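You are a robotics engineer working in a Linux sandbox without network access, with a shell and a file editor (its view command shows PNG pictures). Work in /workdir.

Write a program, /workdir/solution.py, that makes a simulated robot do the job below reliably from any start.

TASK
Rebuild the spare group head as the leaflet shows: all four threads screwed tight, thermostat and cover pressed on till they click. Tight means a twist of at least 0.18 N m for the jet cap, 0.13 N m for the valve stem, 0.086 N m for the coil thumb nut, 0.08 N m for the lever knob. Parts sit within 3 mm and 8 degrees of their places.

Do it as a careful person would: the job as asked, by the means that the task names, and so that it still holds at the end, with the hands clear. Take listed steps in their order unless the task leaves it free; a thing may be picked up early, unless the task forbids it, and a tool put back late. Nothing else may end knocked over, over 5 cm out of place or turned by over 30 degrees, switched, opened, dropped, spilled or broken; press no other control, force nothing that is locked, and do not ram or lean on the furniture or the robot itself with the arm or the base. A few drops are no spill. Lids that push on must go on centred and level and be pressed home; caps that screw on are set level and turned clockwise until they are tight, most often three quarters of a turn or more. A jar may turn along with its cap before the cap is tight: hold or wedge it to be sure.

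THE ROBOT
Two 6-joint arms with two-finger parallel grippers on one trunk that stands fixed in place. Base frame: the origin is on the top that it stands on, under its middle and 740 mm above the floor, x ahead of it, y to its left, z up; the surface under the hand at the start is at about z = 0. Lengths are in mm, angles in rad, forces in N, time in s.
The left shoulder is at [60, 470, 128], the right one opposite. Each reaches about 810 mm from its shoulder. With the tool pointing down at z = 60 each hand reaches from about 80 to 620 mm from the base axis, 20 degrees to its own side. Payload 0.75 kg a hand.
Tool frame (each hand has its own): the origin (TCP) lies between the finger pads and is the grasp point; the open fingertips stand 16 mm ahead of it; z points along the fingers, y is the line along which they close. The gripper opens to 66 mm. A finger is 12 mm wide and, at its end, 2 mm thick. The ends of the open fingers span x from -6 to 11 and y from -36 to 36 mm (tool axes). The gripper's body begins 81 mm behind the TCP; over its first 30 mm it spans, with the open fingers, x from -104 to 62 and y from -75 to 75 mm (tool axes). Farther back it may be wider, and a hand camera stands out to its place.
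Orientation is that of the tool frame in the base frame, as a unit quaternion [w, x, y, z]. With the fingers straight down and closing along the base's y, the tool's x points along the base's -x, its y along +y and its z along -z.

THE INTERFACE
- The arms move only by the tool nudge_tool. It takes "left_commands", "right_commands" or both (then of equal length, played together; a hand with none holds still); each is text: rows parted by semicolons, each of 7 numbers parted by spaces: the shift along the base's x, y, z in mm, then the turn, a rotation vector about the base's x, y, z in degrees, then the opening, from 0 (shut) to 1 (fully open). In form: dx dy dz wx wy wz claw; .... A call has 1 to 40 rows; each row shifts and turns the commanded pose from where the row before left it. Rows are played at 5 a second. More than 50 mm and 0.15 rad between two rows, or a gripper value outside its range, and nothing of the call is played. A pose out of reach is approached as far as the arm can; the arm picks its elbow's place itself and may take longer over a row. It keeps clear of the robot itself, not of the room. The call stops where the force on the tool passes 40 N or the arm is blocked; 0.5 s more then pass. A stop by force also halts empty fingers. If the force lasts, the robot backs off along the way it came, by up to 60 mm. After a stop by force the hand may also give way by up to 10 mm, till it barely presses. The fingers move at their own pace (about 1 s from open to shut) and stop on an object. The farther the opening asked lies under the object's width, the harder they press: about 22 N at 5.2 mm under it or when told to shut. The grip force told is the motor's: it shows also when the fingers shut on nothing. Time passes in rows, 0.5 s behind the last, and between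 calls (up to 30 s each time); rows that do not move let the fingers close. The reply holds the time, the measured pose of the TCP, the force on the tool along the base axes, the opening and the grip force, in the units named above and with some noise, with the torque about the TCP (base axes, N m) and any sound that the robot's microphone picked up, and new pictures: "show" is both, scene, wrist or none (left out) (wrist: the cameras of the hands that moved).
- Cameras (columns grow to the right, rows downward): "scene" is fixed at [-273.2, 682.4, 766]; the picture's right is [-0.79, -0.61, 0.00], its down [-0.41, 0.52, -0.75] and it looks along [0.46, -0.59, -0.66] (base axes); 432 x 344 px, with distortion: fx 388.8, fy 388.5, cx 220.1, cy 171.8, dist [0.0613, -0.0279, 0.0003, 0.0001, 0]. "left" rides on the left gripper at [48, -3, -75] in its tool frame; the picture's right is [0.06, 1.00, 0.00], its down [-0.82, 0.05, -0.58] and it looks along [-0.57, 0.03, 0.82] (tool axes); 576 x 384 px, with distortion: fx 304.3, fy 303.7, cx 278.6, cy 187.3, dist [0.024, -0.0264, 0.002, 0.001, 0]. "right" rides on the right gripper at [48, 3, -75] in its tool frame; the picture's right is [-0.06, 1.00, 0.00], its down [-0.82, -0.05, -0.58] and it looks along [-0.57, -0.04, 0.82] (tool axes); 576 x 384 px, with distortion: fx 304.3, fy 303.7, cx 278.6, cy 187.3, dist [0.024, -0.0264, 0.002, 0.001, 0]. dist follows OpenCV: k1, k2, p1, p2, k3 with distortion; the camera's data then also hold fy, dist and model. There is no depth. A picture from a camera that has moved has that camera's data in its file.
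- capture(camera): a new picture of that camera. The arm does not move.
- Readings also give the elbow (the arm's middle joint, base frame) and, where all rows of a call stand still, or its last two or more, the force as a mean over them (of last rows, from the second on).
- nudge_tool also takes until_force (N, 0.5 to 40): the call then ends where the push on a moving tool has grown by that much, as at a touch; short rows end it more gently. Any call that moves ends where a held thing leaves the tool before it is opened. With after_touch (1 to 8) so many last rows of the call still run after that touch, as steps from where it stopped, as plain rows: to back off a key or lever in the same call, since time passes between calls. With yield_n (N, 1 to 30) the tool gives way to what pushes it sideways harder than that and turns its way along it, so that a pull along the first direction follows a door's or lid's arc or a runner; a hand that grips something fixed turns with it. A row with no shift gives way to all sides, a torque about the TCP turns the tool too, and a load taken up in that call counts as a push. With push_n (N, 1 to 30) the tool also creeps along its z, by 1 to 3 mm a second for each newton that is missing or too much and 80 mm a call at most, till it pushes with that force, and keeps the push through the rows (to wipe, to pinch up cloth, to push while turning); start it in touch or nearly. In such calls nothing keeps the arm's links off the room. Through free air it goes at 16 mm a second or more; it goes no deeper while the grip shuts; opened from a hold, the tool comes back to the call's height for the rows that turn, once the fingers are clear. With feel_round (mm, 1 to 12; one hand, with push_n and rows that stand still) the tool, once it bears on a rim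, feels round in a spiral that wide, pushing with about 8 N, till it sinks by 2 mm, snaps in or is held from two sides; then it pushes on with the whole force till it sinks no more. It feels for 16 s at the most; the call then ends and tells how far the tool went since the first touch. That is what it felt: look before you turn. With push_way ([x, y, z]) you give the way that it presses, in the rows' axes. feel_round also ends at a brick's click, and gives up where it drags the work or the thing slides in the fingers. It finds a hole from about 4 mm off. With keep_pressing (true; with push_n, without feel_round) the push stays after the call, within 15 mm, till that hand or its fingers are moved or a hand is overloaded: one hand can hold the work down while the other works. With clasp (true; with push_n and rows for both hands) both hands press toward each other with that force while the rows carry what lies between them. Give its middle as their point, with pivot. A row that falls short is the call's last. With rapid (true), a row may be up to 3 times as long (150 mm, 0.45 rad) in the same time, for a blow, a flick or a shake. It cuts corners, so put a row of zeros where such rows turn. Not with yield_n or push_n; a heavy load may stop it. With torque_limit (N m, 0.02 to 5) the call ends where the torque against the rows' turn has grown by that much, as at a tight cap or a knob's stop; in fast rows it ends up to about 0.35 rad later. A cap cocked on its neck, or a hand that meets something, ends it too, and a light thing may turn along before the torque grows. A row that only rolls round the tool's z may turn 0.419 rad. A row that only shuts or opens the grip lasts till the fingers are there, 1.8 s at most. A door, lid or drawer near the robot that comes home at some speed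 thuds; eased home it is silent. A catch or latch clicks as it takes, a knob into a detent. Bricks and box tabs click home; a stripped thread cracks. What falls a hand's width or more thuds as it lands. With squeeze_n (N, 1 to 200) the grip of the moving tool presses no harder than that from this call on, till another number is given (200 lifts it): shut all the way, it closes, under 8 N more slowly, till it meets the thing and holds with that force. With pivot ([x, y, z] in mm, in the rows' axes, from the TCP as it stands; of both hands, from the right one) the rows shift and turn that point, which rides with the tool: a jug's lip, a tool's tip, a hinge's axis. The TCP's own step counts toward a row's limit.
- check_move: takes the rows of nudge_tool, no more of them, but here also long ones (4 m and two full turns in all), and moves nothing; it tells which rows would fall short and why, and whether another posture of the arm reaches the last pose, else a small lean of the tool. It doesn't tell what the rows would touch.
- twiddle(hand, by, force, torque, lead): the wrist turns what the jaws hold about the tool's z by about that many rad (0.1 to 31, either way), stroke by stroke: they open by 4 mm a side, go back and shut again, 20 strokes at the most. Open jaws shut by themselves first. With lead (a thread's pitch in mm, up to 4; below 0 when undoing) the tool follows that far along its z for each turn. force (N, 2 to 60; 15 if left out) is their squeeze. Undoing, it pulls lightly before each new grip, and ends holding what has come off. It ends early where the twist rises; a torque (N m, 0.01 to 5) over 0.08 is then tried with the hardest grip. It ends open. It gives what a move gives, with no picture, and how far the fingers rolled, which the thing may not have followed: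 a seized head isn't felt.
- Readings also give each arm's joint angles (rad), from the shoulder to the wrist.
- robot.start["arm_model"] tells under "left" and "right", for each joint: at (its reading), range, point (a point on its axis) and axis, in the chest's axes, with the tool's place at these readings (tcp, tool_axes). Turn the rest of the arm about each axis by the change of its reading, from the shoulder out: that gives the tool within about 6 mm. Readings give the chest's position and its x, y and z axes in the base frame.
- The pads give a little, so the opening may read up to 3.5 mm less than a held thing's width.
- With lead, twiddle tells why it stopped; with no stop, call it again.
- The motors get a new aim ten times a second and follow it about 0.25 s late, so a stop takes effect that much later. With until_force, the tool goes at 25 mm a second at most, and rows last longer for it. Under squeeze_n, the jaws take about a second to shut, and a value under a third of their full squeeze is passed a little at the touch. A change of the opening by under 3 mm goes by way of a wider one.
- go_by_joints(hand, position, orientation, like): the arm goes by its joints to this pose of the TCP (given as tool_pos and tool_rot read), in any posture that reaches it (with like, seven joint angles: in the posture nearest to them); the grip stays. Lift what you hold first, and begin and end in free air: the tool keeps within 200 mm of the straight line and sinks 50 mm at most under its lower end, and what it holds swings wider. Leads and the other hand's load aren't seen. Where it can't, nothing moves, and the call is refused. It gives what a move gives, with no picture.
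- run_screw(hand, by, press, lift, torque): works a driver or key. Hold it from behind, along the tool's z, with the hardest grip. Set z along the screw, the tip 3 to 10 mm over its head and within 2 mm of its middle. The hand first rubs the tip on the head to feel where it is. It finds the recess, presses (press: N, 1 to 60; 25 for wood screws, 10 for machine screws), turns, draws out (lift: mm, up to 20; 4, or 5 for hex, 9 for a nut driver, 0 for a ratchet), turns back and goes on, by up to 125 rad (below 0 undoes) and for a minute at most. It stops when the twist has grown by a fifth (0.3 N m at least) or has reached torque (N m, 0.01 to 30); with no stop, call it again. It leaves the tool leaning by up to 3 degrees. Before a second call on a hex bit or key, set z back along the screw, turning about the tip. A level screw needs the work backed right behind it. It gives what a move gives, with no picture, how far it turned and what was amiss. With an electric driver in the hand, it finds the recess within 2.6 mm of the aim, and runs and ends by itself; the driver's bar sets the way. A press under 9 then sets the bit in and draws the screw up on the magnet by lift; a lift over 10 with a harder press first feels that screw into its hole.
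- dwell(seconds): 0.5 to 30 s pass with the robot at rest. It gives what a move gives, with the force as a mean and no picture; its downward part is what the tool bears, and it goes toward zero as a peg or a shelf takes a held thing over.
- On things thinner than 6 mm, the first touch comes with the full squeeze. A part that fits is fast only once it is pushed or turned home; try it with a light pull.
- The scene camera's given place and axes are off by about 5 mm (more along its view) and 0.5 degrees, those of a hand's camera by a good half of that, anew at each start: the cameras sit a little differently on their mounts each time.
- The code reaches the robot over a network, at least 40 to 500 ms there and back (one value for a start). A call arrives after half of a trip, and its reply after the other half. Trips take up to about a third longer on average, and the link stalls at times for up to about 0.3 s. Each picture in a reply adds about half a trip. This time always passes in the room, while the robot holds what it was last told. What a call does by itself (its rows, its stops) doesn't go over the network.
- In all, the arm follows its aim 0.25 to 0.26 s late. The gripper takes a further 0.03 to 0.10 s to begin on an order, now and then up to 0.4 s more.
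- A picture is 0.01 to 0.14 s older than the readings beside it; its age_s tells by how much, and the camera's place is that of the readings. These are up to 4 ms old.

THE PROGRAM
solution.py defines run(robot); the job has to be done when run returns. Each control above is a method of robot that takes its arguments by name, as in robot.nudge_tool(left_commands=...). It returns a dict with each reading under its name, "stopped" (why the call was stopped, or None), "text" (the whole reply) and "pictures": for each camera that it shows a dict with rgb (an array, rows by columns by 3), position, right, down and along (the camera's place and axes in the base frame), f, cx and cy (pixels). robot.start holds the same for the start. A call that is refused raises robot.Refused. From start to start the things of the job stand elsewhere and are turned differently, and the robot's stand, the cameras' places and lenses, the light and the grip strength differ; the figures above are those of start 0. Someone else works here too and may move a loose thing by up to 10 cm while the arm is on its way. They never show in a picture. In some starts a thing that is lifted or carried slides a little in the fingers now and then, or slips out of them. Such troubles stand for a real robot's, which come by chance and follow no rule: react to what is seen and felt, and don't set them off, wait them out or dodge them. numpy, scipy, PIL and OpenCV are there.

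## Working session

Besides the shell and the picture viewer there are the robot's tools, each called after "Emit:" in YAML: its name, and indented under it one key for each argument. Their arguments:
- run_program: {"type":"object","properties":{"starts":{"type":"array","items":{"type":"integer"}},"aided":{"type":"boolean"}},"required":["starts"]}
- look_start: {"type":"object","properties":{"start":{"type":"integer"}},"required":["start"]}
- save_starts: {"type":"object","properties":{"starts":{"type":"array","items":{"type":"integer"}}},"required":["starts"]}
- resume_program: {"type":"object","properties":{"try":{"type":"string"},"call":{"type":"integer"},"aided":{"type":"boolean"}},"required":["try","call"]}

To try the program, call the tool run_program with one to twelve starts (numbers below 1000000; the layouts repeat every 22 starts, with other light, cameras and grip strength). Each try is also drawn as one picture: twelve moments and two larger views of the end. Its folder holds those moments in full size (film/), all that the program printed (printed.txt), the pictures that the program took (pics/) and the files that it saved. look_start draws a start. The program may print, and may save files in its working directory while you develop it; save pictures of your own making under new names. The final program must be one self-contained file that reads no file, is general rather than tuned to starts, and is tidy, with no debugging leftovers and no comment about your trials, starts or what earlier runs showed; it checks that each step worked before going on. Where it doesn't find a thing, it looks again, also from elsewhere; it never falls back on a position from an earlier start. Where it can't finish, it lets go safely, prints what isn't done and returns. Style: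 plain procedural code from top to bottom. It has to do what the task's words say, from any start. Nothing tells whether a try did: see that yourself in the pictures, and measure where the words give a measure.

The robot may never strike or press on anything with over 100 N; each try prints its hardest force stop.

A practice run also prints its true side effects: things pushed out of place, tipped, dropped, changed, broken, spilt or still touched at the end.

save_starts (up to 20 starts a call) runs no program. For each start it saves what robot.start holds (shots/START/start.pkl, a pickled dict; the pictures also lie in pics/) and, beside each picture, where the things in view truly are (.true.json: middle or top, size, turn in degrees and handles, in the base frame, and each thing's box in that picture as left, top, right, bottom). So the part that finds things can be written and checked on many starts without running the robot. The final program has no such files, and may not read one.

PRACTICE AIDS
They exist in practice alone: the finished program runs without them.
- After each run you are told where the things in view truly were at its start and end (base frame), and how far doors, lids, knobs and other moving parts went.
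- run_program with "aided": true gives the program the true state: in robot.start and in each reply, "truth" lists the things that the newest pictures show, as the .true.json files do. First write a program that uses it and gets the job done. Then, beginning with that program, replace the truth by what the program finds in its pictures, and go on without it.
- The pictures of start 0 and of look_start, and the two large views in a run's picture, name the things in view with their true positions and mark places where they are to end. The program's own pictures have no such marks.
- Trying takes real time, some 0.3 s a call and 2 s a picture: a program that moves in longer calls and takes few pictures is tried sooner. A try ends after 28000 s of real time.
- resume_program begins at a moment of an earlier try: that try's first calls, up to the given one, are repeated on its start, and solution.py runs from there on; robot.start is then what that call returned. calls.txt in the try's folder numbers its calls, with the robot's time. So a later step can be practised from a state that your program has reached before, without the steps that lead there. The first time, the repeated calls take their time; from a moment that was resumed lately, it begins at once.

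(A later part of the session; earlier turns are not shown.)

Emit:
run_program:
  starts: [70,71,72,73,74,75,76,77,78,79,80,81]
  aided: true

```text
start 70: the program ran to its end; ended at 1319 s after 661 calls; force stops 0; side effects: none; picture: runs/026_start70/film.png
truly, at the start (base frame, mm): spare group head middle [160.0, -15.0, 50.0], turned -88.0 degrees; red seal middle [12.0, 239.0, 17.0], turned -90.0 degrees; red seal middle [12.0, 187.0, 17.0], turned -90.0 degrees; brass jet middle [12.0, 291.0, 19.0], turned -90.0 degrees; mesh strainer middle [12.0, 343.0, 16.0], turned -90.0 degrees; valve plunger middle [68.0, 291.0, 25.0], turned -90.0 degrees; valve spring middle [68.0, 239.0, 15.0], turned -90.0 degrees; heater cartridge middle [124.0, 343.0, 27.0], turned -90.0 degrees; heater cartridge middle [124.0, 291.0, 27.0], turned -90.0 degrees; temperature probe middle [124.0, 239.0, 28.0], turned -90.0 degrees; solenoid coil middle [190.0, 333.0, 24.0], turned -90.0 degrees; thick washer middle [190.0, 270.0, 17.0], turned -90.0 degrees; chrome jacket middle [224.0, -247.0, 48.0], turned -91.0 degrees; jet cap middle [68.0, 343.0, 23.0], turned -90.0 degrees; valve stem middle [68.0, 187.0, 38.0], turned -90.0 degrees; safety thermostat middle [124.0, 187.0, 18.0], turned -90.0 degrees
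truly, at the end (base frame, mm): spare group head middle [160.0, -15.0, 50.0], turned -88.0 degrees; chrome jacket middle [159.0, 3.0, 90.0], turned -93.0 degrees; group cover middle [159.0, 4.0, 135.0], turned -90.0 degrees; lever knob middle [163.0, -98.0, 107.0], turned 166.0 degrees; group head parts board middle [139.0, 271.0, 11.0], turned -91.0 degrees; group head fittings board middle [144.0, -246.0, 4.0], turned -91.0 degrees; green t-shirt middle [253.0, 633.0, 44.0]; group head leaflet middle [447.0, 13.0, 133.0], turned -96.0 degrees
jet cap: the jet cap is not where it was
The group head is rebuilt.

start 71: the program ran to its end; ended at 1071 s after 617 calls; force stops 0; side effects: none; picture: runs/026_start71/film.png
truly, at the start (base frame, mm): spare group head middle [167.0, -7.0, 50.0], turned -101.0 degrees; red seal middle [9.0, 246.0, 17.0], turned -91.0 degrees; red seal middle [8.0, 194.0, 17.0], turned -91.0 degrees; mesh strainer middle [11.0, 350.0, 16.0], turned -91.0 degrees; valve plunger middle [66.0, 296.0, 25.0], turned -91.0 degrees; heater cartridge middle [123.0, 347.0, 27.0], turned -91.0 degrees; heater cartridge middle [122.0, 295.0, 27.0], turned -91.0 degrees; temperature probe middle [121.0, 243.0, 28.0], turned -91.0 degrees; solenoid coil middle [189.0, 336.0, 24.0], turned -91.0 degrees; thick washer middle [188.0, 273.0, 17.0], turned -91.0 degrees; chrome jacket middle [233.0, -248.0, 48.0], turned -90.0 degrees; jet cap middle [67.0, 348.0, 23.0], turned -91.0 degrees; valve stem middle [64.0, 192.0, 38.0], turned -91.0 degrees; safety thermostat middle [120.0, 191.0, 18.0], turned -91.0 degrees; coil thumb nut middle [186.0, 213.0, 14.0], turned -91.0 degrees; group cover middle [75.0, -236.0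, 25.0], turned -90.0 degrees
truly, at the end (base frame, mm): spare group head middle [167.0, -7.0, 50.0], turned -101.0 degrees; chrome jacket middle [171.0, 12.0, 90.0], turned -103.0 degrees; group cover middle [171.0, 12.0, 135.0], turned -101.0 degrees; lever knob middle [151.0, -88.0, 107.0], turned -179.0 degrees; group head fittings board middle [153.0, -249.0, 4.0], turned -90.0 degrees; group head parts board middle [136.0, 274.0, 11.0], turned -92.0 degrees; group head leaflet middle [444.0, -15.0, 133.0], turned -89.0 degrees; green t-shirt middle [253.0, 633.0, 44.0]
The group head is rebuilt.

start 72: the program ran to its end; ended at 1628 s after 786 calls; force stops 0; side effects: none; picture: runs/026_start72/film.png
truly, at the start (base frame, mm): spare group head middle [137.0, 42.0, 50.0], turned -94.0 degrees; red seal middle [12.0, 239.0, 17.0], turned -90.0 degrees; red seal middle [12.0, 187.0, 17.0], turned -90.0 degrees; brass jet middle [12.0, 291.0, 19.0], turned -90.0 degrees; mesh strainer middle [12.0, 343.0, 16.0], turned -90.0 degrees; valve plunger middle [68.0, 291.0, 25.0], turned -90.0 degrees; valve spring middle [68.0, 239.0, 15.0], turned -90.0 degrees; heater cartridge middle [124.0, 343.0, 27.0], turned -90.0 degrees; heater cartridge middle [124.0, 291.0, 27.0], turned -90.0 degrees; temperature probe middle [124.0, 239.0, 28.0], turned -90.0 degrees; solenoid coil middle [190.0, 333.0, 24.0], turned -90.0 degrees; thick washer middle [190.0, 270.0, 17.0], turned -90.0 degrees; chrome jacket middle [209.0, -246.0, 48.0], turned -90.0 degrees; jet cap middle [68.0, 343.0, 23.0], turned -90.0 degrees; valve stem middle [68.0, 187.0, 38.0], turned -90.0 degrees; safety thermostat middle [124.0, 187.0, 18.0], turned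 -90.0 degrees
truly, at the end (base frame, mm): spare group head middle [137.0, 42.0, 50.0], turned -94.0 degrees; chrome jacket middle [139.0, 60.0, 90.0], turned -94.0 degrees; group cover middle [138.0, 61.0, 135.0], turned -96.0 degrees; lever knob middle [131.0, -41.0, 107.0], turned -129.0 degrees; group head parts board middle [140.0, 272.0, 11.0], turned -91.0 degrees; group head fittings board middle [129.0, -246.0, 4.0], turned -90.0 degrees; group head leaflet middle [425.0, -14.0, 133.0], turned -87.0 degrees; green t-shirt middle [253.0, 633.0, 44.0]
washer: the washer does not go home
washer: the fingers missed the washer
washer: the fingers missed the washer
washer: the fingers missed the washer
washer: the fingers missed the washer
The group head is rebuilt.

start 73: the program ran to its end; ended at 1622 s after 555 calls; force stops 0; side effects: none; picture: runs/026_start73/film.png
truly, at the start (base frame, mm): spare group head middle [173.0, 14.0, 50.0], turned -85.0 degrees; red seal middle [12.0, 239.0, 17.0], turned -90.0 degrees; red seal middle [12.0, 187.0, 17.0], turned -90.0 degrees; brass jet middle [12.0, 291.0, 19.0], turned -90.0 degrees; mesh strainer middle [12.0, 343.0, 16.0], turned -90.0 degrees; valve plunger middle [68.0, 291.0, 25.0], turned -90.0 degrees; valve spring middle [68.0, 239.0, 15.0], turned -90.0 degrees; heater cartridge middle [124.0, 343.0, 27.0], turned -90.0 degrees; heater cartridge middle [124.0, 291.0, 27.0], turned -90.0 degrees; temperature probe middle [124.0, 239.0, 28.0], turned -90.0 degrees; solenoid coil middle [190.0, 333.0, 24.0], turned -90.0 degrees; thick washer middle [190.0, 270.0, 17.0], turned -90.0 degrees; chrome jacket middle [215.0, -270.0, 48.0], turned -99.0 degrees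; jet cap middle [68.0, 343.0, 23.0], turned -90.0 degrees; valve stem middle [68.0, 187.0, 38.0], turned -90.0 degrees; safety thermostat middle [124.0, 187.0, 18.0], turned -90.0 degrees
truly, at the end (base frame, mm): spare group head middle [173.0, 14.0, 50.0], turned -85.0 degrees; heater cartridge middle [208.0, 51.0, 82.0], turned -86.0 degrees; heater cartridge middle [210.0, 19.0, 82.0], turned -86.0 degrees; temperature probe middle [132.0, 45.0, 83.0], turned -86.0 degrees; solenoid coil middle [169.0, 58.0, 96.0], turned -85.0 degrees; thick washer middle [325.0, 572.0, 10.0], turned -106.0 degrees; chrome jacket middle [215.0, -270.0, 48.0], turned -99.0 degrees; jet cap middle [174.0, 3.0, 81.0], turned 172.0 degrees; valve stem middle [169.0, 58.0, 96.0], turned -94.0 degrees; safety thermostat middle [136.0, 12.0, 72.0], turned -85.0 degrees; coil thumb nut middle [186.0, 220.0, 14.0], turned -92.0 degrees; group cover middle [61.0, -231.0, 25.0], turned -99.0 degrees; lever knob middle [256.0, 218.0, 27.0], turned -92.0 degrees; group head parts board middle [138.0, 276.0, 11.0], turned -92.0 degrees; group head fittings board middle [136.0, -257.0, 4.0], turned -99.0 degrees; green t-shirt middle [253.0, 633.0, 44.0]
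washer: it slipped out of the fingers
Stopped: the washer is nowhere to be seen. Not done: washer, thumb nut, jacket, lever knob, cover.

start 74: the program ran to its end; ended at 1110 s after 660 calls; force stops 0; side effects: none; picture: runs/026_start74/film.png
truly, at the start (base frame, mm): spare group head middle [169.0, -17.0, 50.0], turned -92.0 degrees; red seal middle [12.0, 239.0, 17.0], turned -90.0 degrees; red seal middle [12.0, 187.0, 17.0], turned -90.0 degrees; brass jet middle [12.0, 291.0, 19.0], turned -90.0 degrees; mesh strainer middle [12.0, 343.0, 16.0], turned -90.0 degrees; valve plunger middle [68.0, 291.0, 25.0], turned -90.0 degrees; valve spring middle [68.0, 239.0, 15.0], turned -90.0 degrees; heater cartridge middle [124.0, 343.0, 27.0], turned -90.0 degrees; heater cartridge middle [124.0, 291.0, 27.0], turned -90.0 degrees; temperature probe middle [124.0, 239.0, 28.0], turned -90.0 degrees; solenoid coil middle [190.0, 333.0, 24.0], turned -90.0 degrees; thick washer middle [190.0, 270.0, 17.0], turned -90.0 degrees; chrome jacket middle [223.0, -241.0, 48.0], turned -89.0 degrees; jet cap middle [68.0, 343.0, 23.0], turned -90.0 degrees; valve stem middle [68.0, 187.0, 38.0], turned -90.0 degrees; safety thermostat middle [124.0, 187.0, 18.0], turned -90.0 degrees
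truly, at the end (base frame, mm): spare group head middle [169.0, -17.0, 50.0], turned -92.0 degrees; chrome jacket middle [170.0, 2.0, 90.0], turned -93.0 degrees; group cover middle [170.0, 2.0, 135.0], turned -90.0 degrees; lever knob middle [166.0, -100.0, 107.0], turned 161.0 degrees; group head fittings board middle [143.0, -243.0, 4.0], turned -89.0 degrees; group head parts board middle [139.0, 267.0, 11.0], turned -90.0 degrees; group head leaflet middle [434.0, -44.0, 133.0], turned -86.0 degrees; green t-shirt middle [253.0, 633.0, 44.0]
The group head is rebuilt.

start 75: the program ran to its end; ended at 2328 s after 867 calls; force stops 0; side effects: none; picture: runs/026_start75/film.png
truly, at the start (base frame, mm): spare group head middle [170.0, 7.0, 50.0], turned -63.0 degrees; red seal middle [12.0, 239.0, 17.0], turned -90.0 degrees; red seal middle [12.0, 187.0, 17.0], turned -90.0 degrees; brass jet middle [12.0, 291.0, 19.0], turned -90.0 degrees; mesh strainer middle [12.0, 343.0, 16.0], turned -90.0 degrees; valve plunger middle [68.0, 291.0, 25.0], turned -90.0 degrees; valve spring middle [68.0, 239.0, 15.0], turned -90.0 degrees; heater cartridge middle [124.0, 343.0, 27.0], turned -90.0 degrees; heater cartridge middle [124.0, 291.0, 27.0], turned -90.0 degrees; temperature probe middle [124.0, 239.0, 28.0], turned -90.0 degrees; solenoid coil middle [190.0, 333.0, 24.0], turned -90.0 degrees; thick washer middle [190.0, 270.0, 17.0], turned -90.0 degrees; chrome jacket middle [225.0, -265.0, 48.0], turned -95.0 degrees; jet cap middle [68.0, 343.0, 23.0], turned -90.0 degrees; valve stem middle [68.0, 187.0, 38.0], turned -90.0 degrees; safety thermostat middle [124.0, 187.0, 18.0], turned -90.0 degrees
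truly, at the end (base frame, mm): spare group head middle [170.0, 7.0, 50.0], turned -63.0 degrees; chrome jacket middle [161.0, 24.0, 90.0], turned -77.0 degrees; group cover middle [161.0, 24.0, 135.0], turned -68.0 degrees; lever knob middle [208.0, -67.0, 107.0], turned -166.0 degrees; group head fittings board middle [146.0, -257.0, 4.0], turned -95.0 degrees; group head parts board middle [139.0, 273.0, 11.0], turned -91.0 degrees; group head leaflet middle [440.0, 42.0, 133.0], turned -88.0 degrees; green t-shirt middle [253.0, 633.0, 44.0]
jet seal: the jet seal does not show in its place
coil: the coil is not where it was
The group head is rebuilt.

start 76: the program ran to its end; ended at 1094 s after 598 calls; force stops 0; side effects: none; picture: runs/026_start76/film.png
truly, at the start (base frame, mm): spare group head middle [153.0, -15.0, 50.0], turned -91.0 degrees; red seal middle [12.0, 239.0, 17.0], turned -90.0 degrees; red seal middle [12.0, 187.0, 17.0], turned -90.0 degrees; brass jet middle [12.0, 291.0, 19.0], turned -90.0 degrees; mesh strainer middle [12.0, 343.0, 16.0], turned -90.0 degrees; valve plunger middle [68.0, 291.0, 25.0], turned -90.0 degrees; valve spring middle [68.0, 239.0, 15.0], turned -90.0 degrees; heater cartridge middle [124.0, 343.0, 27.0], turned -90.0 degrees; heater cartridge middle [124.0, 291.0, 27.0], turned -90.0 degrees; temperature probe middle [124.0, 239.0, 28.0], turned -90.0 degrees; solenoid coil middle [190.0, 333.0, 24.0], turned -90.0 degrees; thick washer middle [190.0, 270.0, 17.0], turned -90.0 degrees; chrome jacket middle [223.0, -248.0, 48.0], turned -93.0 degrees; jet cap middle [68.0, 343.0, 23.0], turned -90.0 degrees; valve stem middle [68.0, 187.0, 38.0], turned -90.0 degrees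; safety thermostat middle [124.0, 187.0, 18.0], turned -90.0 degrees
truly, at the end (base frame, mm): spare group head middle [153.0, -15.0, 50.0], turned -91.0 degrees; chrome jacket middle [153.0, 4.0, 90.0], turned -96.0 degrees; group cover middle [153.0, 4.0, 135.0], turned -94.0 degrees; lever knob middle [152.0, -98.0, 107.0], turned 179.0 degrees; group head parts board middle [135.0, 274.0, 11.0], turned -91.0 degrees; group head fittings board middle [143.0, -244.0, 4.0], turned -93.0 degrees; group head leaflet middle [426.0, -45.0, 133.0], turned -90.0 degrees; green t-shirt middle [253.0, 633.0, 44.0]
The group head is rebuilt.

start 77: the program ran to its end; ended at 1336 s after 688 calls; force stops 0; side effects: none; picture: runs/026_start77/film.png
truly, at the start (base frame, mm): spare group head middle [149.0, 33.0, 50.0], turned -100.0 degrees; red seal middle [10.0, 235.0, 17.0], turned -90.0 degrees; red seal middle [11.0, 183.0, 17.0], turned -90.0 degrees; brass jet middle [10.0, 287.0, 19.0], turned -90.0 degrees; mesh strainer middle [9.0, 339.0, 16.0], turned -90.0 degrees; valve plunger middle [66.0, 288.0, 25.0], turned -90.0 degrees; valve spring middle [66.0, 236.0, 15.0], turned -90.0 degrees; heater cartridge middle [121.0, 340.0, 27.0], turned -90.0 degrees; heater cartridge middle [122.0, 288.0, 27.0], turned -90.0 degrees; temperature probe middle [122.0, 236.0, 28.0], turned -90.0 degrees; solenoid coil middle [187.0, 331.0, 24.0], turned -90.0 degrees; thick washer middle [188.0, 268.0, 17.0], turned -90.0 degrees; chrome jacket middle [213.0, -249.0, 48.0], turned -93.0 degrees; jet cap middle [65.0, 340.0, 23.0], turned -90.0 degrees; valve stem middle [67.0, 184.0, 38.0], turned -90.0 degrees; safety thermostat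 middle [123.0, 184.0, 18.0], turned -90.0 degrees
truly, at the end (base frame, mm): spare group head middle [149.0, 33.0, 50.0], turned -100.0 degrees; chrome jacket middle [152.0, 51.0, 90.0], turned -107.0 degrees; group cover middle [152.0, 51.0, 135.0], turned -103.0 degrees; lever knob middle [134.0, -49.0, 107.0], turned -116.0 degrees; group head parts board middle [137.0, 266.0, 11.0], turned -90.0 degrees; group head fittings board middle [133.0, -245.0, 4.0], turned -93.0 degrees; green t-shirt middle [253.0, 633.0, 44.0]; group head leaflet middle [437.0, 3.0, 133.0], turned -84.0 degrees
thermostat: the thermostat is not where it was
washer: the washer does not go home
washer: it slipped out of the fingers
The group head is rebuilt.

start 78: the program ran to its end; ended at 1328 s after 661 calls; force stops 0; side effects: none; picture: runs/026_start78/film.png
truly, at the start (base frame, mm): spare group head middle [165.0, 27.0, 50.0], turned -102.0 degrees; red seal middle [12.0, 239.0, 17.0], turned -90.0 degrees; red seal middle [12.0, 187.0, 17.0], turned -90.0 degrees; brass jet middle [12.0, 291.0, 19.0], turned -90.0 degrees; mesh strainer middle [12.0, 343.0, 16.0], turned -90.0 degrees; valve plunger middle [68.0, 291.0, 25.0], turned -90.0 degrees; valve spring middle [68.0, 239.0, 15.0], turned -90.0 degrees; heater cartridge middle [124.0, 343.0, 27.0], turned -90.0 degrees; heater cartridge middle [124.0, 291.0, 27.0], turned -90.0 degrees; temperature probe middle [124.0, 239.0, 28.0], turned -90.0 degrees; solenoid coil middle [190.0, 333.0, 24.0], turned -90.0 degrees; thick washer middle [190.0, 270.0, 17.0], turned -90.0 degrees; chrome jacket middle [221.0, -249.0, 48.0], turned -94.0 degrees; jet cap middle [68.0, 343.0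, 23.0], turned -90.0 degrees; valve stem middle [68.0, 187.0, 38.0], turned -90.0 degrees; safety thermostat middle [124.0, 187.0, 18.0], turned -90.0 degrees
truly, at the end (base frame, mm): spare group head middle [165.0, 27.0, 50.0], turned -102.0 degrees; chrome jacket middle [169.0, 47.0, 90.0], turned -108.0 degrees; group cover middle [169.0, 46.0, 135.0], turned -105.0 degrees; lever knob middle [148.0, -54.0, 107.0], turned -97.0 degrees; group head parts board middle [138.0, 270.0, 11.0], turned -91.0 degrees; group head fittings board middle [141.0, -244.0, 4.0], turned -94.0 degrees; group head leaflet middle [444.0, 37.0, 133.0], turned -87.0 degrees; green t-shirt middle [253.0, 633.0, 44.0]
coil: it slipped out of the fingers
thumb nut: the thumb nut does not show in its place
The group head is rebuilt.

start 79: the program ran to its end; ended at 1060 s after 591 calls; force stops 0; side effects: none; picture: runs/026_start79/film.png
truly, at the start (base frame, mm): spare group head middle [157.0, -18.0, 50.0], turned -96.0 degrees; red seal middle [14.0, 235.0, 17.0], turned -89.0 degrees; red seal middle [16.0, 183.0, 17.0], turned -89.0 degrees; brass jet middle [13.0, 287.0, 19.0], turned -89.0 degrees; mesh strainer middle [12.0, 339.0, 16.0], turned -89.0 degrees; valve plunger middle [69.0, 288.0, 25.0], turned -89.0 degrees; valve spring middle [70.0, 236.0, 15.0], turned -89.0 degrees; heater cartridge middle [124.0, 341.0, 27.0], turned -89.0 degrees; heater cartridge middle [125.0, 289.0, 27.0], turned -89.0 degrees; temperature probe middle [126.0, 237.0, 28.0], turned -89.0 degrees; solenoid coil middle [191.0, 333.0, 24.0], turned -89.0 degrees; thick washer middle [192.0, 270.0, 17.0], turned -89.0 degrees; chrome jacket middle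 [220.0, -245.0, 48.0], turned -90.0 degrees; jet cap middle [68.0, 340.0, 23.0], turned -89.0 degrees; valve stem middle [72.0, 184.0, 38.0], turned -89.0 degrees; safety thermostat middle [128.0, 185.0, 18.0], turned -89.0 degrees
truly, at the end (base frame, mm): spare group head middle [157.0, -18.0, 50.0], turned -96.0 degrees; chrome jacket middle [160.0, 0.0, 90.0], turned -99.0 degrees; group cover middle [159.0, 1.0, 135.0], turned -96.0 degrees; lever knob middle [149.0, -101.0, 107.0], turned -96.0 degrees; group head parts board middle [142.0, 269.0, 11.0], turned -90.0 degrees; group head fittings board middle [140.0, -245.0, 4.0], turned -90.0 degrees; group head leaflet middle [437.0, 41.0, 133.0], turned -87.0 degrees
The group head is rebuilt.

start 80: the program ran to its end; ended at 1137 s after 646 calls; force stops 0; side effects: none; picture: runs/026_start80/film.png
truly, at the start (base frame, mm): spare group head middle [167.0, -13.0, 50.0], turned -82.0 degrees; red seal middle [12.0, 239.0, 17.0], turned -90.0 degrees; red seal middle [12.0, 187.0, 17.0], turned -90.0 degrees; brass jet middle [12.0, 291.0, 19.0], turned -90.0 degrees; mesh strainer middle [12.0, 343.0, 16.0], turned -90.0 degrees; valve plunger middle [68.0, 291.0, 25.0], turned -90.0 degrees; valve spring middle [68.0, 239.0, 15.0], turned -90.0 degrees; heater cartridge middle [124.0, 343.0, 27.0], turned -90.0 degrees; heater cartridge middle [124.0, 291.0, 27.0], turned -90.0 degrees; temperature probe middle [124.0, 239.0, 28.0], turned -90.0 degrees; thick washer middle [190.0, 270.0, 17.0], turned -90.0 degrees; chrome jacket middle [224.0, -258.0, 48.0], turned -93.0 degrees; jet cap middle [68.0, 343.0, 23.0], turned -90.0 degrees; valve stem middle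 [68.0, 187.0, 38.0], turned -90.0 degrees; safety thermostat middle [124.0, 187.0, 18.0], turned -90.0 degrees; coil thumb nut middle [190.0, 210.0, 14.0], turned -90.0 degrees
truly, at the end (base frame, mm): spare group head middle [167.0, -13.0, 50.0], turned -82.0 degrees; chrome jacket middle [164.0, 5.0, 90.0], turned -87.0 degrees; group cover middle [164.0, 6.0, 135.0], turned -85.0 degrees; lever knob middle [179.0, -95.0, 107.0], turned 173.0 degrees; group head parts board middle [138.0, 274.0, 11.0], turned -91.0 degrees; group head fittings board middle [144.0, -254.0, 4.0], turned -93.0 degrees; group head leaflet middle [435.0, 28.0, 133.0], turned -92.0 degrees; green t-shirt middle [253.0, 633.0, 44.0]
The group head is rebuilt.

start 81: the program ran to its end; ended at 1382 s after 602 calls; force stops 0; side effects: none; picture: runs/026_start81/film.png
truly, at the start (base frame, mm): spare group head middle [165.0, 11.0, 50.0], turned -84.0 degrees; red seal middle [12.0, 239.0, 17.0], turned -90.0 degrees; red seal middle [12.0, 187.0, 17.0], turned -90.0 degrees; brass jet middle [12.0, 291.0, 19.0], turned -90.0 degrees; mesh strainer middle [12.0, 343.0, 16.0], turned -90.0 degrees; valve plunger middle [68.0, 291.0, 25.0], turned -90.0 degrees; valve spring middle [68.0, 239.0, 15.0], turned -90.0 degrees; heater cartridge middle [124.0, 343.0, 27.0], turned -90.0 degrees; heater cartridge middle [124.0, 291.0, 27.0], turned -90.0 degrees; temperature probe middle [124.0, 239.0, 28.0], turned -90.0 degrees; solenoid coil middle [190.0, 333.0, 24.0], turned -90.0 degrees; thick washer middle [190.0, 270.0, 17.0], turned -90.0 degrees; chrome jacket middle [220.0, -252.0, 48.0], turned -92.0 degrees; jet cap middle [68.0, 343.0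, 23.0], turned -90.0 degrees; valve stem middle [68.0, 187.0, 38.0], turned -90.0 degrees; safety thermostat middle [124.0, 187.0, 18.0], turned -90.0 degrees
truly, at the end (base frame, mm): spare group head middle [165.0, 11.0, 50.0], turned -84.0 degrees; chrome jacket middle [163.0, 30.0, 90.0], turned -89.0 degrees; group cover middle [163.0, 30.0, 135.0], turned -77.0 degrees; lever knob middle [174.0, -72.0, 107.0], turned -97.0 degrees; group head parts board middle [140.0, 271.0, 11.0], turned -91.0 degrees; group head fittings board middle [140.0, -250.0, 4.0], turned -92.0 degrees; group head leaflet middle [446.0, -35.0, 133.0], turned -94.0 degrees; green t-shirt middle [253.0, 633.0, 44.0]
cover: the cover is not where it was
The group head is rebuilt.
```

```bash
cd /workdir; python3 dv.py 026_start7{0,2,3,5,7,8} 026_start81 | cut -c1-1500; python3 endz.py 2>&1 | tail -15 | cut -c1-200; cat endz.py
```

```text
--- 026_start70
  g15 0 9 -0 | g-60 0 1 0 | g-30 0 1 -0 | g-15 12 2 -90 | g15 18 1 90 | the jet cap is not where it was  call 95 t219 | l far 0.51 [16, 326, 9]/0 | l near 0.55 [16, 327, 8]/0 T[15, 328, 23]/0 | g-15 0 7 0 | g15 0 1 0 | g15 0 1 0 | g60 0 1 0 | g15 12 1 -0 | g30 12 1 0 | g-15 0 1 -0 | g15 0 1 0 | g0 0 1 -0 | g0 0 1 -0 | g-15 0 1 0 | g165 0 1 -0 | g90 22 1 -90 | g165 0 1 0
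--- 026_start72
  g15 0 9 -0 | g60 0 1 -0 | g30 0 1 -0 | g-15 18 2 -0 | g15 24 5 60 | g15 0 1 0 | g0 0 1 -0 | g45 0 1 0 | g30 0 1 -0 | g15 12 1 0 | g-90 0 1 0 | g15 0 1 0 | g0 0 1 0 | g-15 0 1 -0 | the washer does not go home  call 409 t736 | SETDOWN | l far 0.11 [195, 265, 9]/6 | l near 0.35 [196, 266, 15]/32 T[197, 267, 15]/33 | g-169 0 7 120 | the fingers missed the washer  call 432 t851 | l far 0.29 [203, 277, 13]/15 | l near 0.46 [202, 277, 13]/29 T[203, 278, 15]/30 | g46 12 7 -0 | the fingers missed the washer  call 447 t946 | l far 0.19 [202, 277, 9]/4 | l near 0.46 [202, 277, 12]/29 T[203, 278, 15]/30 | g46 12 7 -0 | the fingers missed the washer  call 463 t1046 | l far 0.21 [202, 277, 9]/5 | l near 0.45 [201, 277, 13]/29 T[203, 278, 15]/30 | g45 12 7 0 | the fingers missed the washer  call 480 t1146 | l far 0.35 [202, 277, 10]/18 | l near 0.42 [202, 277, 13]/21 T[204, 279, 14]/24 | g78 0 7 0 | g30 0 1 -0 | g-135 0 1 0 | g30 12 1 0 | g180 12 1 0
--- 026_start73
  g15 0 9 -0 | g60 0 1 -0 | g30 0 1 -0 | g-15 18 3 90 | g15 24 8 -90 | g15 0 1 0 | g0 0 1 -0 | g60 0 1 0 | g30 0 1 0 | g30 12 1 -0 | g-90 0 1 -0 | g15 0 1 0 | g0 0 1 0 | g60 0 1 0 | it slipped out of the fingers  call 350 t736 | (5 miss) l near -0.03 [381,168,20]/78 T[325,572,10]/90 | (4 miss) r far 0.04 [301,-169,13]/86 | r near -0.09 [311,-188,10]/71 T[325,572,10]/90 | (4 miss) r near -0.04 [83,-175,13]/97 T[325,572,10]/90 | Unfinished: the washer is nowhere to be seen  call 445 t1600
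--- 026_start75
  g15 0 9 0 | the jet seal does not show in its place  call 31 t82 | r far 0.27 [172, -6, 70]/17 | r near 0.36 [173, -5, 70]/37 T[175, -4, 71]/37 | gnone left 6 | g8 45 1 12 | SETDOWN | l far 0.40 [252, 300, 21]/89 | l near 0.45 [252, 300, 21]/89 T[254, 303, 21]/90 | gnone left 6 | g-180 90 1 4 | SETDOWN | l far 0.40 [250, 301, 21]/89 | l near 0.45 [250, 301, 21]/89 T[252, 304, 21]/90 | gnone left 6 | g-179 90 1 2 | SETDOWN | l far 0.40 [250, 303, 21]/89 | l near 0.44 [250, 303, 20]/89 T[252, 306, 21]/90 | gnone left 6 | g180 90 1 0 | SETDOWN | l far 0.41 [252, 304, 21]/89 | l near 0.44 [252, 304, 21]/89 T[254, 307, 21]/90 | gnone left 6 | g-180 90 1 1 | SETDOWN | l far 0.41 [250, 303, 21]/89 | l near 0.44 [250, 303, 21]/90 T[252, 306, 21]/90 | gnone left 6 | g-179 90 1 3 | SETDOWN | l far 0.40 [251, 301, 21]/89 | l near 0.44 [251, 301, 21]/89 T[254, 304, 21]/90 | gnone left 6 | g-180 90 1 5 | SETDOWN | l far 0.40 [252, 301, 21]/90 | l near 0.44 [252, 301, 20]/89 T[254, 304, 21]/90 | gnone left 6 | g-180 45 1 -68 | SETDOWN | l far 0.55 [253, 305, 8]/1 | l near 0.61 [253, 305, 9]/0 T[254, 306, 10]/0 | g15 0 7 0 | g-60 0 1 0 | g30 0 1 -0 | g-15 12 1 -60 | g15 24 2 60 | g0 0 1 0 | g-15 0 1 0 | g-15 0 1 0 | g0 0 1 0 | g15 12 1 -0 | g-15 0 1 -0 | g15 0 1 0 | g0 0 1 -0 | the coil is not where it was  call 510 t1722 | l far 0.50 [224, 300, 23]/90 | l near 0.52 [198, 282, 23]/90 T[211, 292, 23]/90 | g0 40 7 -90 | g15 0 1 0 | g30 0 1 0 | g165 0 1 0 | g90 22 1 -90 | g165 12 1 -0
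--- 026_start77
  g15 0 9 0 | g60 0 1 0 | g-30 0 1 0 | g0 12 1 0 | g0 18 2 -0 | g15 0 1 -0 | g0 0 1 -0 | g60 0 1 -0 | g30 0 1 0 | g15 12 1 -0 | g-90 0 1 0 | the thermostat is not where it was  call 276 t524 | l far 0.60 [158, 255, 9]/1 | l near 0.62 [158, 256, 8]/1 T[159, 258, 18]/0 | g-90 0 7 0 | g15 0 1 -0 | g0 0 1 -0 | g30 0 1 -0 | the washer does not go home  call 402 t840 | SETDOWN | it slipped out of the fingers  call 405 t847 | l far 0.44 [183, 308, 9]/1 | l near 0.49 [183, 308, 8]/2 T[184, 311, 10]/0 | g0 0 7 -0 | g45 0 1 -0 | g-135 0 1 0 | g30 12 1 0 | g180 12 1 0
--- 026_start78
  g15 0 9 -0 | g60 0 1 0 | g-30 0 1 0 | g-30 12 2 -0 | g0 18 1 -0 | g15 0 1 -0 | g0 0 1 0 | g60 0 1 0 | g15 0 1 -0 | g15 12 1 0 | g-90 0 1 0 | g15 0 1 -0 | g0 0 1 0 | it slipped out of the fingers  call 326 t643 | l far 0.56 [183, 341, 8]/0 | l near 0.57 [184, 341, 8]/0 T[187, 340, 24]/0 | g0 12 7 -0 | g30 0 1 -0 | g45 0 1 0 | the thumb nut does not show in its place  call 453 t957 | l far 0.13 [170, 72, 116]/0 | l near 0.16 [170, 72, 116]/0 | g-135 0 7 0 | g15 12 1 -0 | g180 12 1 -0
--- 026_start81
  g15 0 9 -0 | g-60 0 1 0 | g-30 0 1 -0 | g-30 12 1 -0 | g0 18 1 -60 | g0 0 1 0 | g0 0 1 0 | g60 0 1 0 | g15 0 1 -0 | g15 12 1 0 | g-15 0 1 -0 | g15 0 1 -0 | g0 0 1 0 | g45 0 1 -0 | g15 0 1 0 | g-165 0 1 0 | g15 12 1 0 | g165 12 1 0 | the cover is not where it was  call 542 t1234 | r far 0.44 [127, -266, 9]/1 | r near 0.42 [128, -266, 10]/1 | g165 12 7 -0
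strainer       n 45 z: min -0.6 med 1.3 p90 3.0  xy med 1.1 max 3.2  top [(6.1, '018s6'), (6.3, '022s12'), (7.2, '024s59'), (8.5, '024s59')]
jet cap        n 37 z: min -3.9 med 1.9 p90 2.6  xy med 0.5 max 1.2  top [(2.7, '018s6'), (2.8, '018s1'), (2.9, '022s19'), (3.3, '018s10')]
plunger        n 39 z: min 0.0 med 0.8 p90 1.6  xy med 0.8 max 1.5  top [(1.7, '026s73'), (1.8, '026s78'), (2.2, '018s3'), (2.7, '024s67')]
spring         n 44 z: min -1.8 med 0.7 p90 1.9  xy med 1.6 max 3.9  top [(2.9, '026s74'), (3.5, '018s10'), (3.6, '018s3'), (4.6, '018s4')]
valve stem     n 41 z: min 0.9 med 1.3 p90 2.3  xy med 0.4 max 4.1  top [(2.7, '026s80'), (3.7, '022s5'), (4.1, '022s4'), (6.4, '024s69')]
first heater   n 39 z: min 0.8 med 1.4 p90 1.6  xy med 0.8 max 1.6  top [(1.7, '023s50'), (1.7, '026s70'), (1.9, '026s80'), (2.3, '018s7')]
second heater  n 33 z: min 0.6 med 1.4 p90 1.8  xy med 0.4 max 0.8  top [(1.8, '022s18'), (2.1, '022s17'), (2.4, '026s81'), (3.0, '026s78')]
thermostat     n 46 z: min -1.8 med 1.5 p90 2.3  xy med 1.7 max 2.7  top [(2.5, '022s19'), (2.6, '024s62'), (2.6, '023s50'), (3.1, '018s0')]
probe          n 38 z: min 0.4 med 1.3 p90 2.2  xy med 0.6 max 1.3  top [(2.2, '024s62'), (2.5, '024s68'), (2.5, '018s7'), (2.7, '023s50')]
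coil           n 41 z: min -2.5 med 1.2 p90 1.7  xy med 0.6 max 4.6  top [(1.8, '026s80'), (2.0, '022s13'), (2.2, '023s45'), (11.5, '024s69')]
washer         n 43 z: min -1.5 med 1.9 p90 2.8  xy med 0.4 max 2.2  top [(2.8, '026s74'), (2.9, '026s75'), (3.9, '023s51'), (7.0, '022s17')]
thumb nut      n 34 z: min 1.1 med 1.7 p90 2.1  xy med 0.4 max 2.1  top [(2.1, '018s1'), (2.1, '026s72'), (2.1, '018s6'), (2.2, '018s5')]
jacket         n 34 z: min -0.6 med 1.8 p90 4.0  xy med 1.4 max 3.3  top [(4.0, '018s2'), (4.2, '018s5'), (4.2, '024s58'), (4.5, '026s75')]
lever knob     n 36 z: min -5.7 med 2.0 p90 2.9  xy med 0.5 max 2.6  top [(3.0, '024s63'), (3.2, '024s57'), (3.4, '022s4'), (3.5, '022s10')]
cover          n 33 z: min 1.3 med 3.0 p90 4.0  xy med 0.7 max 1.9  top [(4.0, '018s9'), (4.4, '022s14'), (5.0, '023s46'), (5.3, '026s80')]
import glob,re,collections,numpy as np
S=collections.defaultdict(list)
for d in sorted(glob.glob('runs/018*')+glob.glob('runs/02[2-9]*')):
    last=None
    for l in open(d+'/log.txt'):
        m=re.match(r'  \d+ \w st t\d+ z(\S+) err +(\S+) +(\S+) +(\S+) rot',l)
        if m: last=[float(x) for x in m.groups()]
        m=re.match(r'== release \w+ ([a-z ]+?)  call',l)
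        if m: S[m.group(1)].append((last[3],np.hypot(last[1],last[2]),d[5:].replace('_start','s')))
for n,v in S.items():
    z=np.array([x[0] for x in v]); a=np.array([x[1] for x in v]); v.sort()
    print('%-14s n%3d z: min %.1f med %.1f p90 %.1f  xy med %.1f max %.1f  top'%(n,len(v),z.min(),np.median(z),np.quantile(z,.9),np.median(a),a.max()),[(round(x[0],1),x[2]) for x in v[-4:]])
```

```bash
cd /workdir; for r in 72 77; do echo "--- $r"; awk '/== insert left washer/{f=1} f{print} /does not go home/{if(f)exit}' runs/026_start$r/log.txt | grep -v "^ LOOK\|shows\| LU " | cut -c1-170 | head -42; done
```

```text
--- 72
== insert left washer  call 327  t 613
  328 l TR t617 z146.0 err -1.46  1.08  1.91 rot  0.0  0.1  0.2 lead ++-++- w20.2 F[-0.6, 2.8, -1.5]
    truth thick washer [-24.96  -2.07 149.  ] tilt 0 yaw -95.0 [147.0, 151.0] est [-26.74  -1.72 149.75] {}
  329 l st t620 z133.0 err  1.21 -0.81  1.92 rot -0.2 -0.0  0.3 lead -+++-- w20.2 F[-0.6, -0.3, 1.3]
    truth thick washer [-23.18   1.06 136.  ] tilt 0 yaw -95.0 [134.0, 138.0] est [-25.16   1.27 137.06] {}
  330 l st t622 z131.0 err -0.36 -0.08 -0.18 rot -0.2 -0.1  0.1 lead ++++0- w20.2 F[0.0, -0.6, 1.2]
  334 l LO 8.742270314597704 t627 -> True at [  1.29  -0.81 124.92] tilt [0.43 0.15] 0+-+0- w20.5 F[0.0, 5.1, 3.6]
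  335 l PR 4 t628 -> True at [  1.    -1.02 124.05] tilt [0.56 0.21] 0+++-0 w20.5 F[-0.1, 1.5, 4.0]
    truth thick washer [-23.04  -0.93 125.  ] tilt 18 yaw -97.0 [119.0, 131.0] est [-24.92  -0.63 125.61] {}
  337 l st t632 z139.2 err  0.56 -0.01 -0.12 rot  0.0  0.1  0.1 lead +--++0 w20.4 F[0.2, -0.9, -2.4]
  338 l st t633 z133.0 err  0.77 -1.28  2.58 rot -0.1 -0.3  0.2 lead --++-- w20.4 F[1.7, -4.0, -1.1]
    truth thick washer [-22.11   0.13 136.  ] tilt 4 yaw -97.0 [133.0, 139.0] est [-24.47   0.63 137.07] {}
  339 l st t636 z131.0 err  0.44 -0.16  0.22 rot -0.0 -0.2 -0.1 lead --++-- w20.4 F[1.6, -3.3, 1.2]
  343 l LO 11.09151408280593 t640 -> True at [  1.22  -0.92 124.88] tilt [0.59 0.29] 0+-00+ w19.3 F[-1.4, 4.0, 4.4]
  344 l PR 4 t642 -> True at [  1.09  -0.82 124.7 ] tilt [0.65 0.13] 0++-++ w19.3 F[-2.6, -1.1, 11.7]
    truth thick washer [-22.04  -0.86 125.  ] tilt 25 yaw -109.0 [119.0, 132.0] est [-24.74  -0.53 126.71] {}
  346 l st t645 z139.0 err  2.47  1.68 -1.13 rot  0.5 -0.6 -0.8 lead ---00+ w19.3 F[-0.1, -0.3, -1.8]
  347 l st t647 z133.0 err -0.03  0.06  2.55 rot -0.1 -0.2 -0.3 lead --++-- w19.3 F[1.0, -2.7, -0.4]
    truth thick washer [-21.04  -0.8  137.  ] tilt 1 yaw -109.0 [134.0, 139.0] est [-24.82   0.05 137.48] {}
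  348 l st t650 z131.0 err -0.38  0.80  0.60 rot -0.6 -0.0  0.3 lead --0-0+ w19.3 F[2.6, -3.4, -0.2]
  355 l LO 13.007169448907604 t658 -> True at [  2.66  -0.29 126.57] tilt [0.21 0.68] 0+0-0+ w19.3 F[-1.7, 5.0, 7.8]
  356 l PR 4 t659 -> True at [  2.28  -0.11 126.08] tilt [0.39 0.04] 0++-++ w19.3 F[-0.8, -4.7, 12.1]
    truth thick washer [-20.04  -0.73 127.  ] tilt 5 yaw -109.0 [124.0, 130.0] est [-23.75   0.07 128.09] {}
  358 l st t663 z140.9 err  0.30  1.08  0.49 rot -0.2 -0.2 -0.1 lead 0---++ w19.3 F[-0.3, 0.3, -2.0]
  359 l st t664 z133.0 err  0.17 -0.02  1.57 rot -0.3 -0.2  0.0 lead --+0-+ w19.3 F[2.2, -1.8, 0.1]
    truth thick washer [-21.04  -0.8  136.  ] tilt 5 yaw -108.0 [133.0, 139.0] est [-25.76   0.09 136.69] {}
  360 l LO 13.691490927917187 t667 -> True at [  0.81   0.66 126.04] tilt [1.06 1.08] -++-0- w19.3 F[-1.3, 4.5, 8.9]
  361 l PR 4 t668 -> True at [  0.24   0.78 125.35] tilt [1.34 0.28] -++-++ w19.3 F[-0.9, -3.0, 11.9]
    truth thick washer [-22.11   0.13 127.  ] tilt 12 yaw -109.0 [122.0, 131.0] est [-25.91   0.65 126.84] {}
  363 l st t672 z140.8 err  1.30  0.01 -0.72 rot  0.4 -0.0 -0.1 lead 0-0000 w19.3 F[0.1, -0.4, -2.3]
  364 l st t673 z133.0 err -0.43 -0.63  2.61 rot -0.5 -0.0  0.0 lead --+0-+ w19.3 F[1.9, -2.4, 0.4]
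    truth thick washer [-19.97  -1.72 138.  ] tilt 12 yaw -109.0 [133.0, 142.0] est [-24.9   -0.46 137.69] {}
  365 l st t676 z131.0 err  0.54  0.73  1.32 rot -0.3 -0.3  0.5 lead --+00+ w19.3 F[0.9, -3.5, 0.6]
  369 l LO 12.384697493705545 t681 -> True at [ -0.06  -0.41 124.81] tilt [0.57 0.53] 0++-0+ w19.3 F[0.7, 2.8, 6.6]
  370 l PR 4 t682 -> True at [ -3.5    0.43 120.54] tilt [ 1.61 -0.4 ] 0++-0+ w19.3 F[0.6, -6.0, 3.6]
  371 l st t683 z110.5 err  0.35  1.83  6.77 rot -0.6 -0.5 -0.4 lead ++++-0 w19.3 F[-0.5, 19.8, 16.1]
    truth thick washer [-24.1   -0.01 120.  ] tilt 8 yaw -110.0 [116.0, 123.0] est [-27.59   0.63 119.2 ] {}
  373 l st t687 z139.8 err -1.98  1.24  0.88 rot  0.3 -0.1 -0.2 lead +--+0- w19.3 F[-0.5, -0.1, -3.0]
  374 l st t688 z133.0 err  0.43  1.00  2.28 rot -0.1 -0.1  0.8 lead --++-0 w19.3 F[1.5, -2.0, 0.5]
    truth thick washer [-23.04  -0.93 137.  ] tilt 0 yaw -108.0 [135.0, 139.0] est [-26.53   0.34 137.24] {}
  375 l st t691 z131.0 err  0.54 -0.20 -2.69 rot  0.3  0.1  0.3 lead 0++0-+ w19.3 F[0.0, -0.4, 1.7]
  382 l LO 6.682159488495884 t698 -> True at [  2.06  -0.11 126.13] tilt [0.4 0.5] 0+0-0+ w19.3 F[-2.5, 4.4, 5.2]
--- 77
== insert left washer  call 343  t 740
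  344 l TR t743 z146.2 err -1.24  0.07  4.09 rot -0.4  0.3 -0.2 lead ++-0++ w20.6 F[-0.5, 3.3, -1.5]
    truth thick washer [-24.21  -2.54 152.  ] tilt 1 yaw -100.0 [150.0, 154.0] est [-26.24  -1.57 152.06] {}
  345 l st t746 z133.2 err -1.02 -0.44  0.77 rot -0.6  0.1 -0.4 lead 0+0-++ w20.6 F[0.6, -0.3, 1.2]
    truth thick washer [-23.4   -1.38 136.  ] tilt 1 yaw -100.0 [133.0, 138.0] est [-25.3   -0.85 136.01] {}
  349 l LO 11.012664015713511 t753 -> True at [  0.47  -0.37 124.77] tilt [0.84 0.24] 0+0000 w20.6 F[-0.6, 3.1, 2.6]
  350 l PR 4 t754 -> True at [  0.29  -0.16 124.52] tilt [0.94 0.18] 0+++-0 w20.6 F[0.4, 1.1, 5.7]
    truth thick washer [-23.58  -0.4  126.  ] tilt 2 yaw -100.0 [123.0, 128.0] est [-25.52  -0.25 126.35] {}
  352 l st t758 z138.5 err -0.96 -0.05  1.71 rot -0.1  0.2  0.0 lead 0--000 w20.6 F[-0.5, -0.4, -3.0]
  353 l st t759 z133.2 err -0.50 -0.37  0.60 rot  0.0 -0.0  0.1 lead --+0-- w20.6 F[0.8, -4.1, 0.0]
    truth thick washer [-23.58  -0.4  135.  ] tilt 1 yaw -100.0 [133.0, 137.0] est [-25.46  -0.55 135.8 ] {}
  355 l LO 12.928400119962845 t764 -> True at [ -0.06  -0.07 121.77] tilt [1.55 0.98] 0++--+ w20.6 F[-1.1, 3.8, 3.4]
  356 l st t765 z110.7 err  0.29 -0.46  9.88 rot -0.9  0.0  0.1 lead 00+--+ w19.5 F[-0.2, -0.2, 7.4]
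    truth thick washer [-24.56  -0.57 122.  ] tilt 18 yaw -114.0 [116.0, 129.0] est [-25.13   0.23 121.99] {}
  358 l st t769 z138.0 err  0.18  1.02 -0.18 rot  0.3 -0.1  0.1 lead 0--000 w19.6 F[0.3, -0.4, -2.2]
  359 l st t770 z133.2 err  0.87 -0.23  2.19 rot -0.4 -0.1 -0.1 lead +-+-0+ w19.6 F[0.4, -3.5, 0.6]
    truth thick washer [-23.75   0.59 137.  ] tilt 1 yaw -113.0 [135.0, 139.0] est [-26.06   0.68 137.42] {}
  360 l st t773 z131.2 err  0.69 -0.86  2.05 rot -0.0 -0.1 -0.1 lead +-+--+ w19.6 F[1.3, -3.1, -0.3]
  367 l LO 11.806813624874962 t781 -> True at [  1.11   1.35 126.06] tilt [0.4  0.16] 0+--++ w19.6 F[-1.5, 5.0, 6.7]
  368 l PR 4 t782 -> True at [  0.25   0.05 124.51] tilt [0.72 0.54] 0++0++ w19.6 F[0.9, 0.9, 6.8]
    truth thick washer [-24.56  -0.57 123.  ] tilt 3 yaw -114.0 [120.0, 125.0] est [-25.7   -0.18 125.57] {}
  370 l st t786 z138.6 err -0.07  0.44 -0.45 rot  0.2  0.1  0.3 lead 0--00- w19.6 F[-0.5, -0.2, -1.9]
  371 l st t787 z133.2 err -1.41 -0.46  1.34 rot  0.0  0.1 -0.2 lead +-+--+ w19.6 F[0.5, -3.4, 0.2]
    truth thick washer [-23.4   -1.38 134.  ] tilt 1 yaw -114.0 [132.0, 136.0] est [-25.95  -1.84 135.12] {}
  373 l LO 13.411009903904926 t792 -> True at [  1.41   2.39 126.99] tilt [0.93 0.36] 0+--0+ w19.6 F[-2.1, 5.7, 8.4]
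  374 l PR 4 t793 -> True at [  1.53   2.29 126.92] tilt [0.89 0.46] 0+++++ w19.6 F[0.2, -1.2, 10.5]
    truth thick washer [-21.96   1.92 128.  ] tilt 2 yaw -114.0 [125.0, 130.0] est [-24.35   2.14 128.67] {}
  376 l st t796 z139.1 err -0.79  1.54  0.73 rot -0.0  0.1 -0.2 lead 0--0++ w19.6 F[0.0, -0.2, -2.2]
  377 l st t798 z133.2 err  0.34 -0.55  1.18 rot -0.2  0.0 -0.3 lead +-+--+ w19.6 F[0.2, -3.9, 0.1]
    truth thick washer [-22.77   0.76 135.  ] tilt 1 yaw -114.0 [133.0, 138.0] est [-25.34   0.42 136.24] {}
  379 l LO 12.771308719893057 t802 -> True at [  0.56  -0.78 125.51] tilt [1.08 0.21] 0+++0- w19.6 F[0.3, 4.2, 11.9]
  380 l PR 4 t803 -> True at [  0.1   -0.57 124.93] tilt [1.15 0.25] 0+++++ w19.6 F[1.8, 1.5, 9.6]
    truth thick washer [-23.58  -0.4  126.  ] tilt 3 yaw -114.0 [123.0, 129.0] est [-25.88  -0.6  126.64] {}
  382 l st t807 z138.4 err -0.34  0.27 -1.97 rot  0.1  0.2  0.4 lead 0--++- w19.6 F[0.2, -0.4, -2.6]
  383 l st t808 z133.2 err -0.64 -1.01 -0.28 rot -0.3  0.1  0.3 lead --+00- w19.6 F[0.7, -3.1, -0.5]
    truth thick washer [-22.59  -0.23 134.  ] tilt 1 yaw -114.0 [132.0, 136.0] est [-24.73  -0.53 134.82] {}
  385 l LO 11.9930681298938 t812 -> True at [  0.48   1.55 126.06] tilt [0.63 0.43] 0+00+- w19.6 F[-2.6, 4.3, 11.2]
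  386 l PR 4 t813 -> True at [  0.46   1.14 125.76] tilt [0.68 0.47] 0++++- w19.6 F[-0.1, 1.4, 11.3]
    truth thick washer [-22.77   0.76 127.  ] tilt 5 yaw -114.0 [123.0, 130.0] est [-25.46   0.83 127.22] {}
  388 l st t817 z138.4 err -0.15 -0.16 -0.42 rot  0.1  0.1  0.2 lead 0--0+- w19.6 F[-0.5, -0.3, -1.7]
  389 l st t818 z133.2 err  0.30 -0.75  0.83 rot -0.4  0.2  0.1 lead 0-+00- w19.6 F[1.4, -3.1, 0.1]
    truth thick washer [-22.77   0.76 135.  ] tilt 3 yaw -114.0 [132.0, 138.0] est [-25.03   0.28 135.92] {}
```

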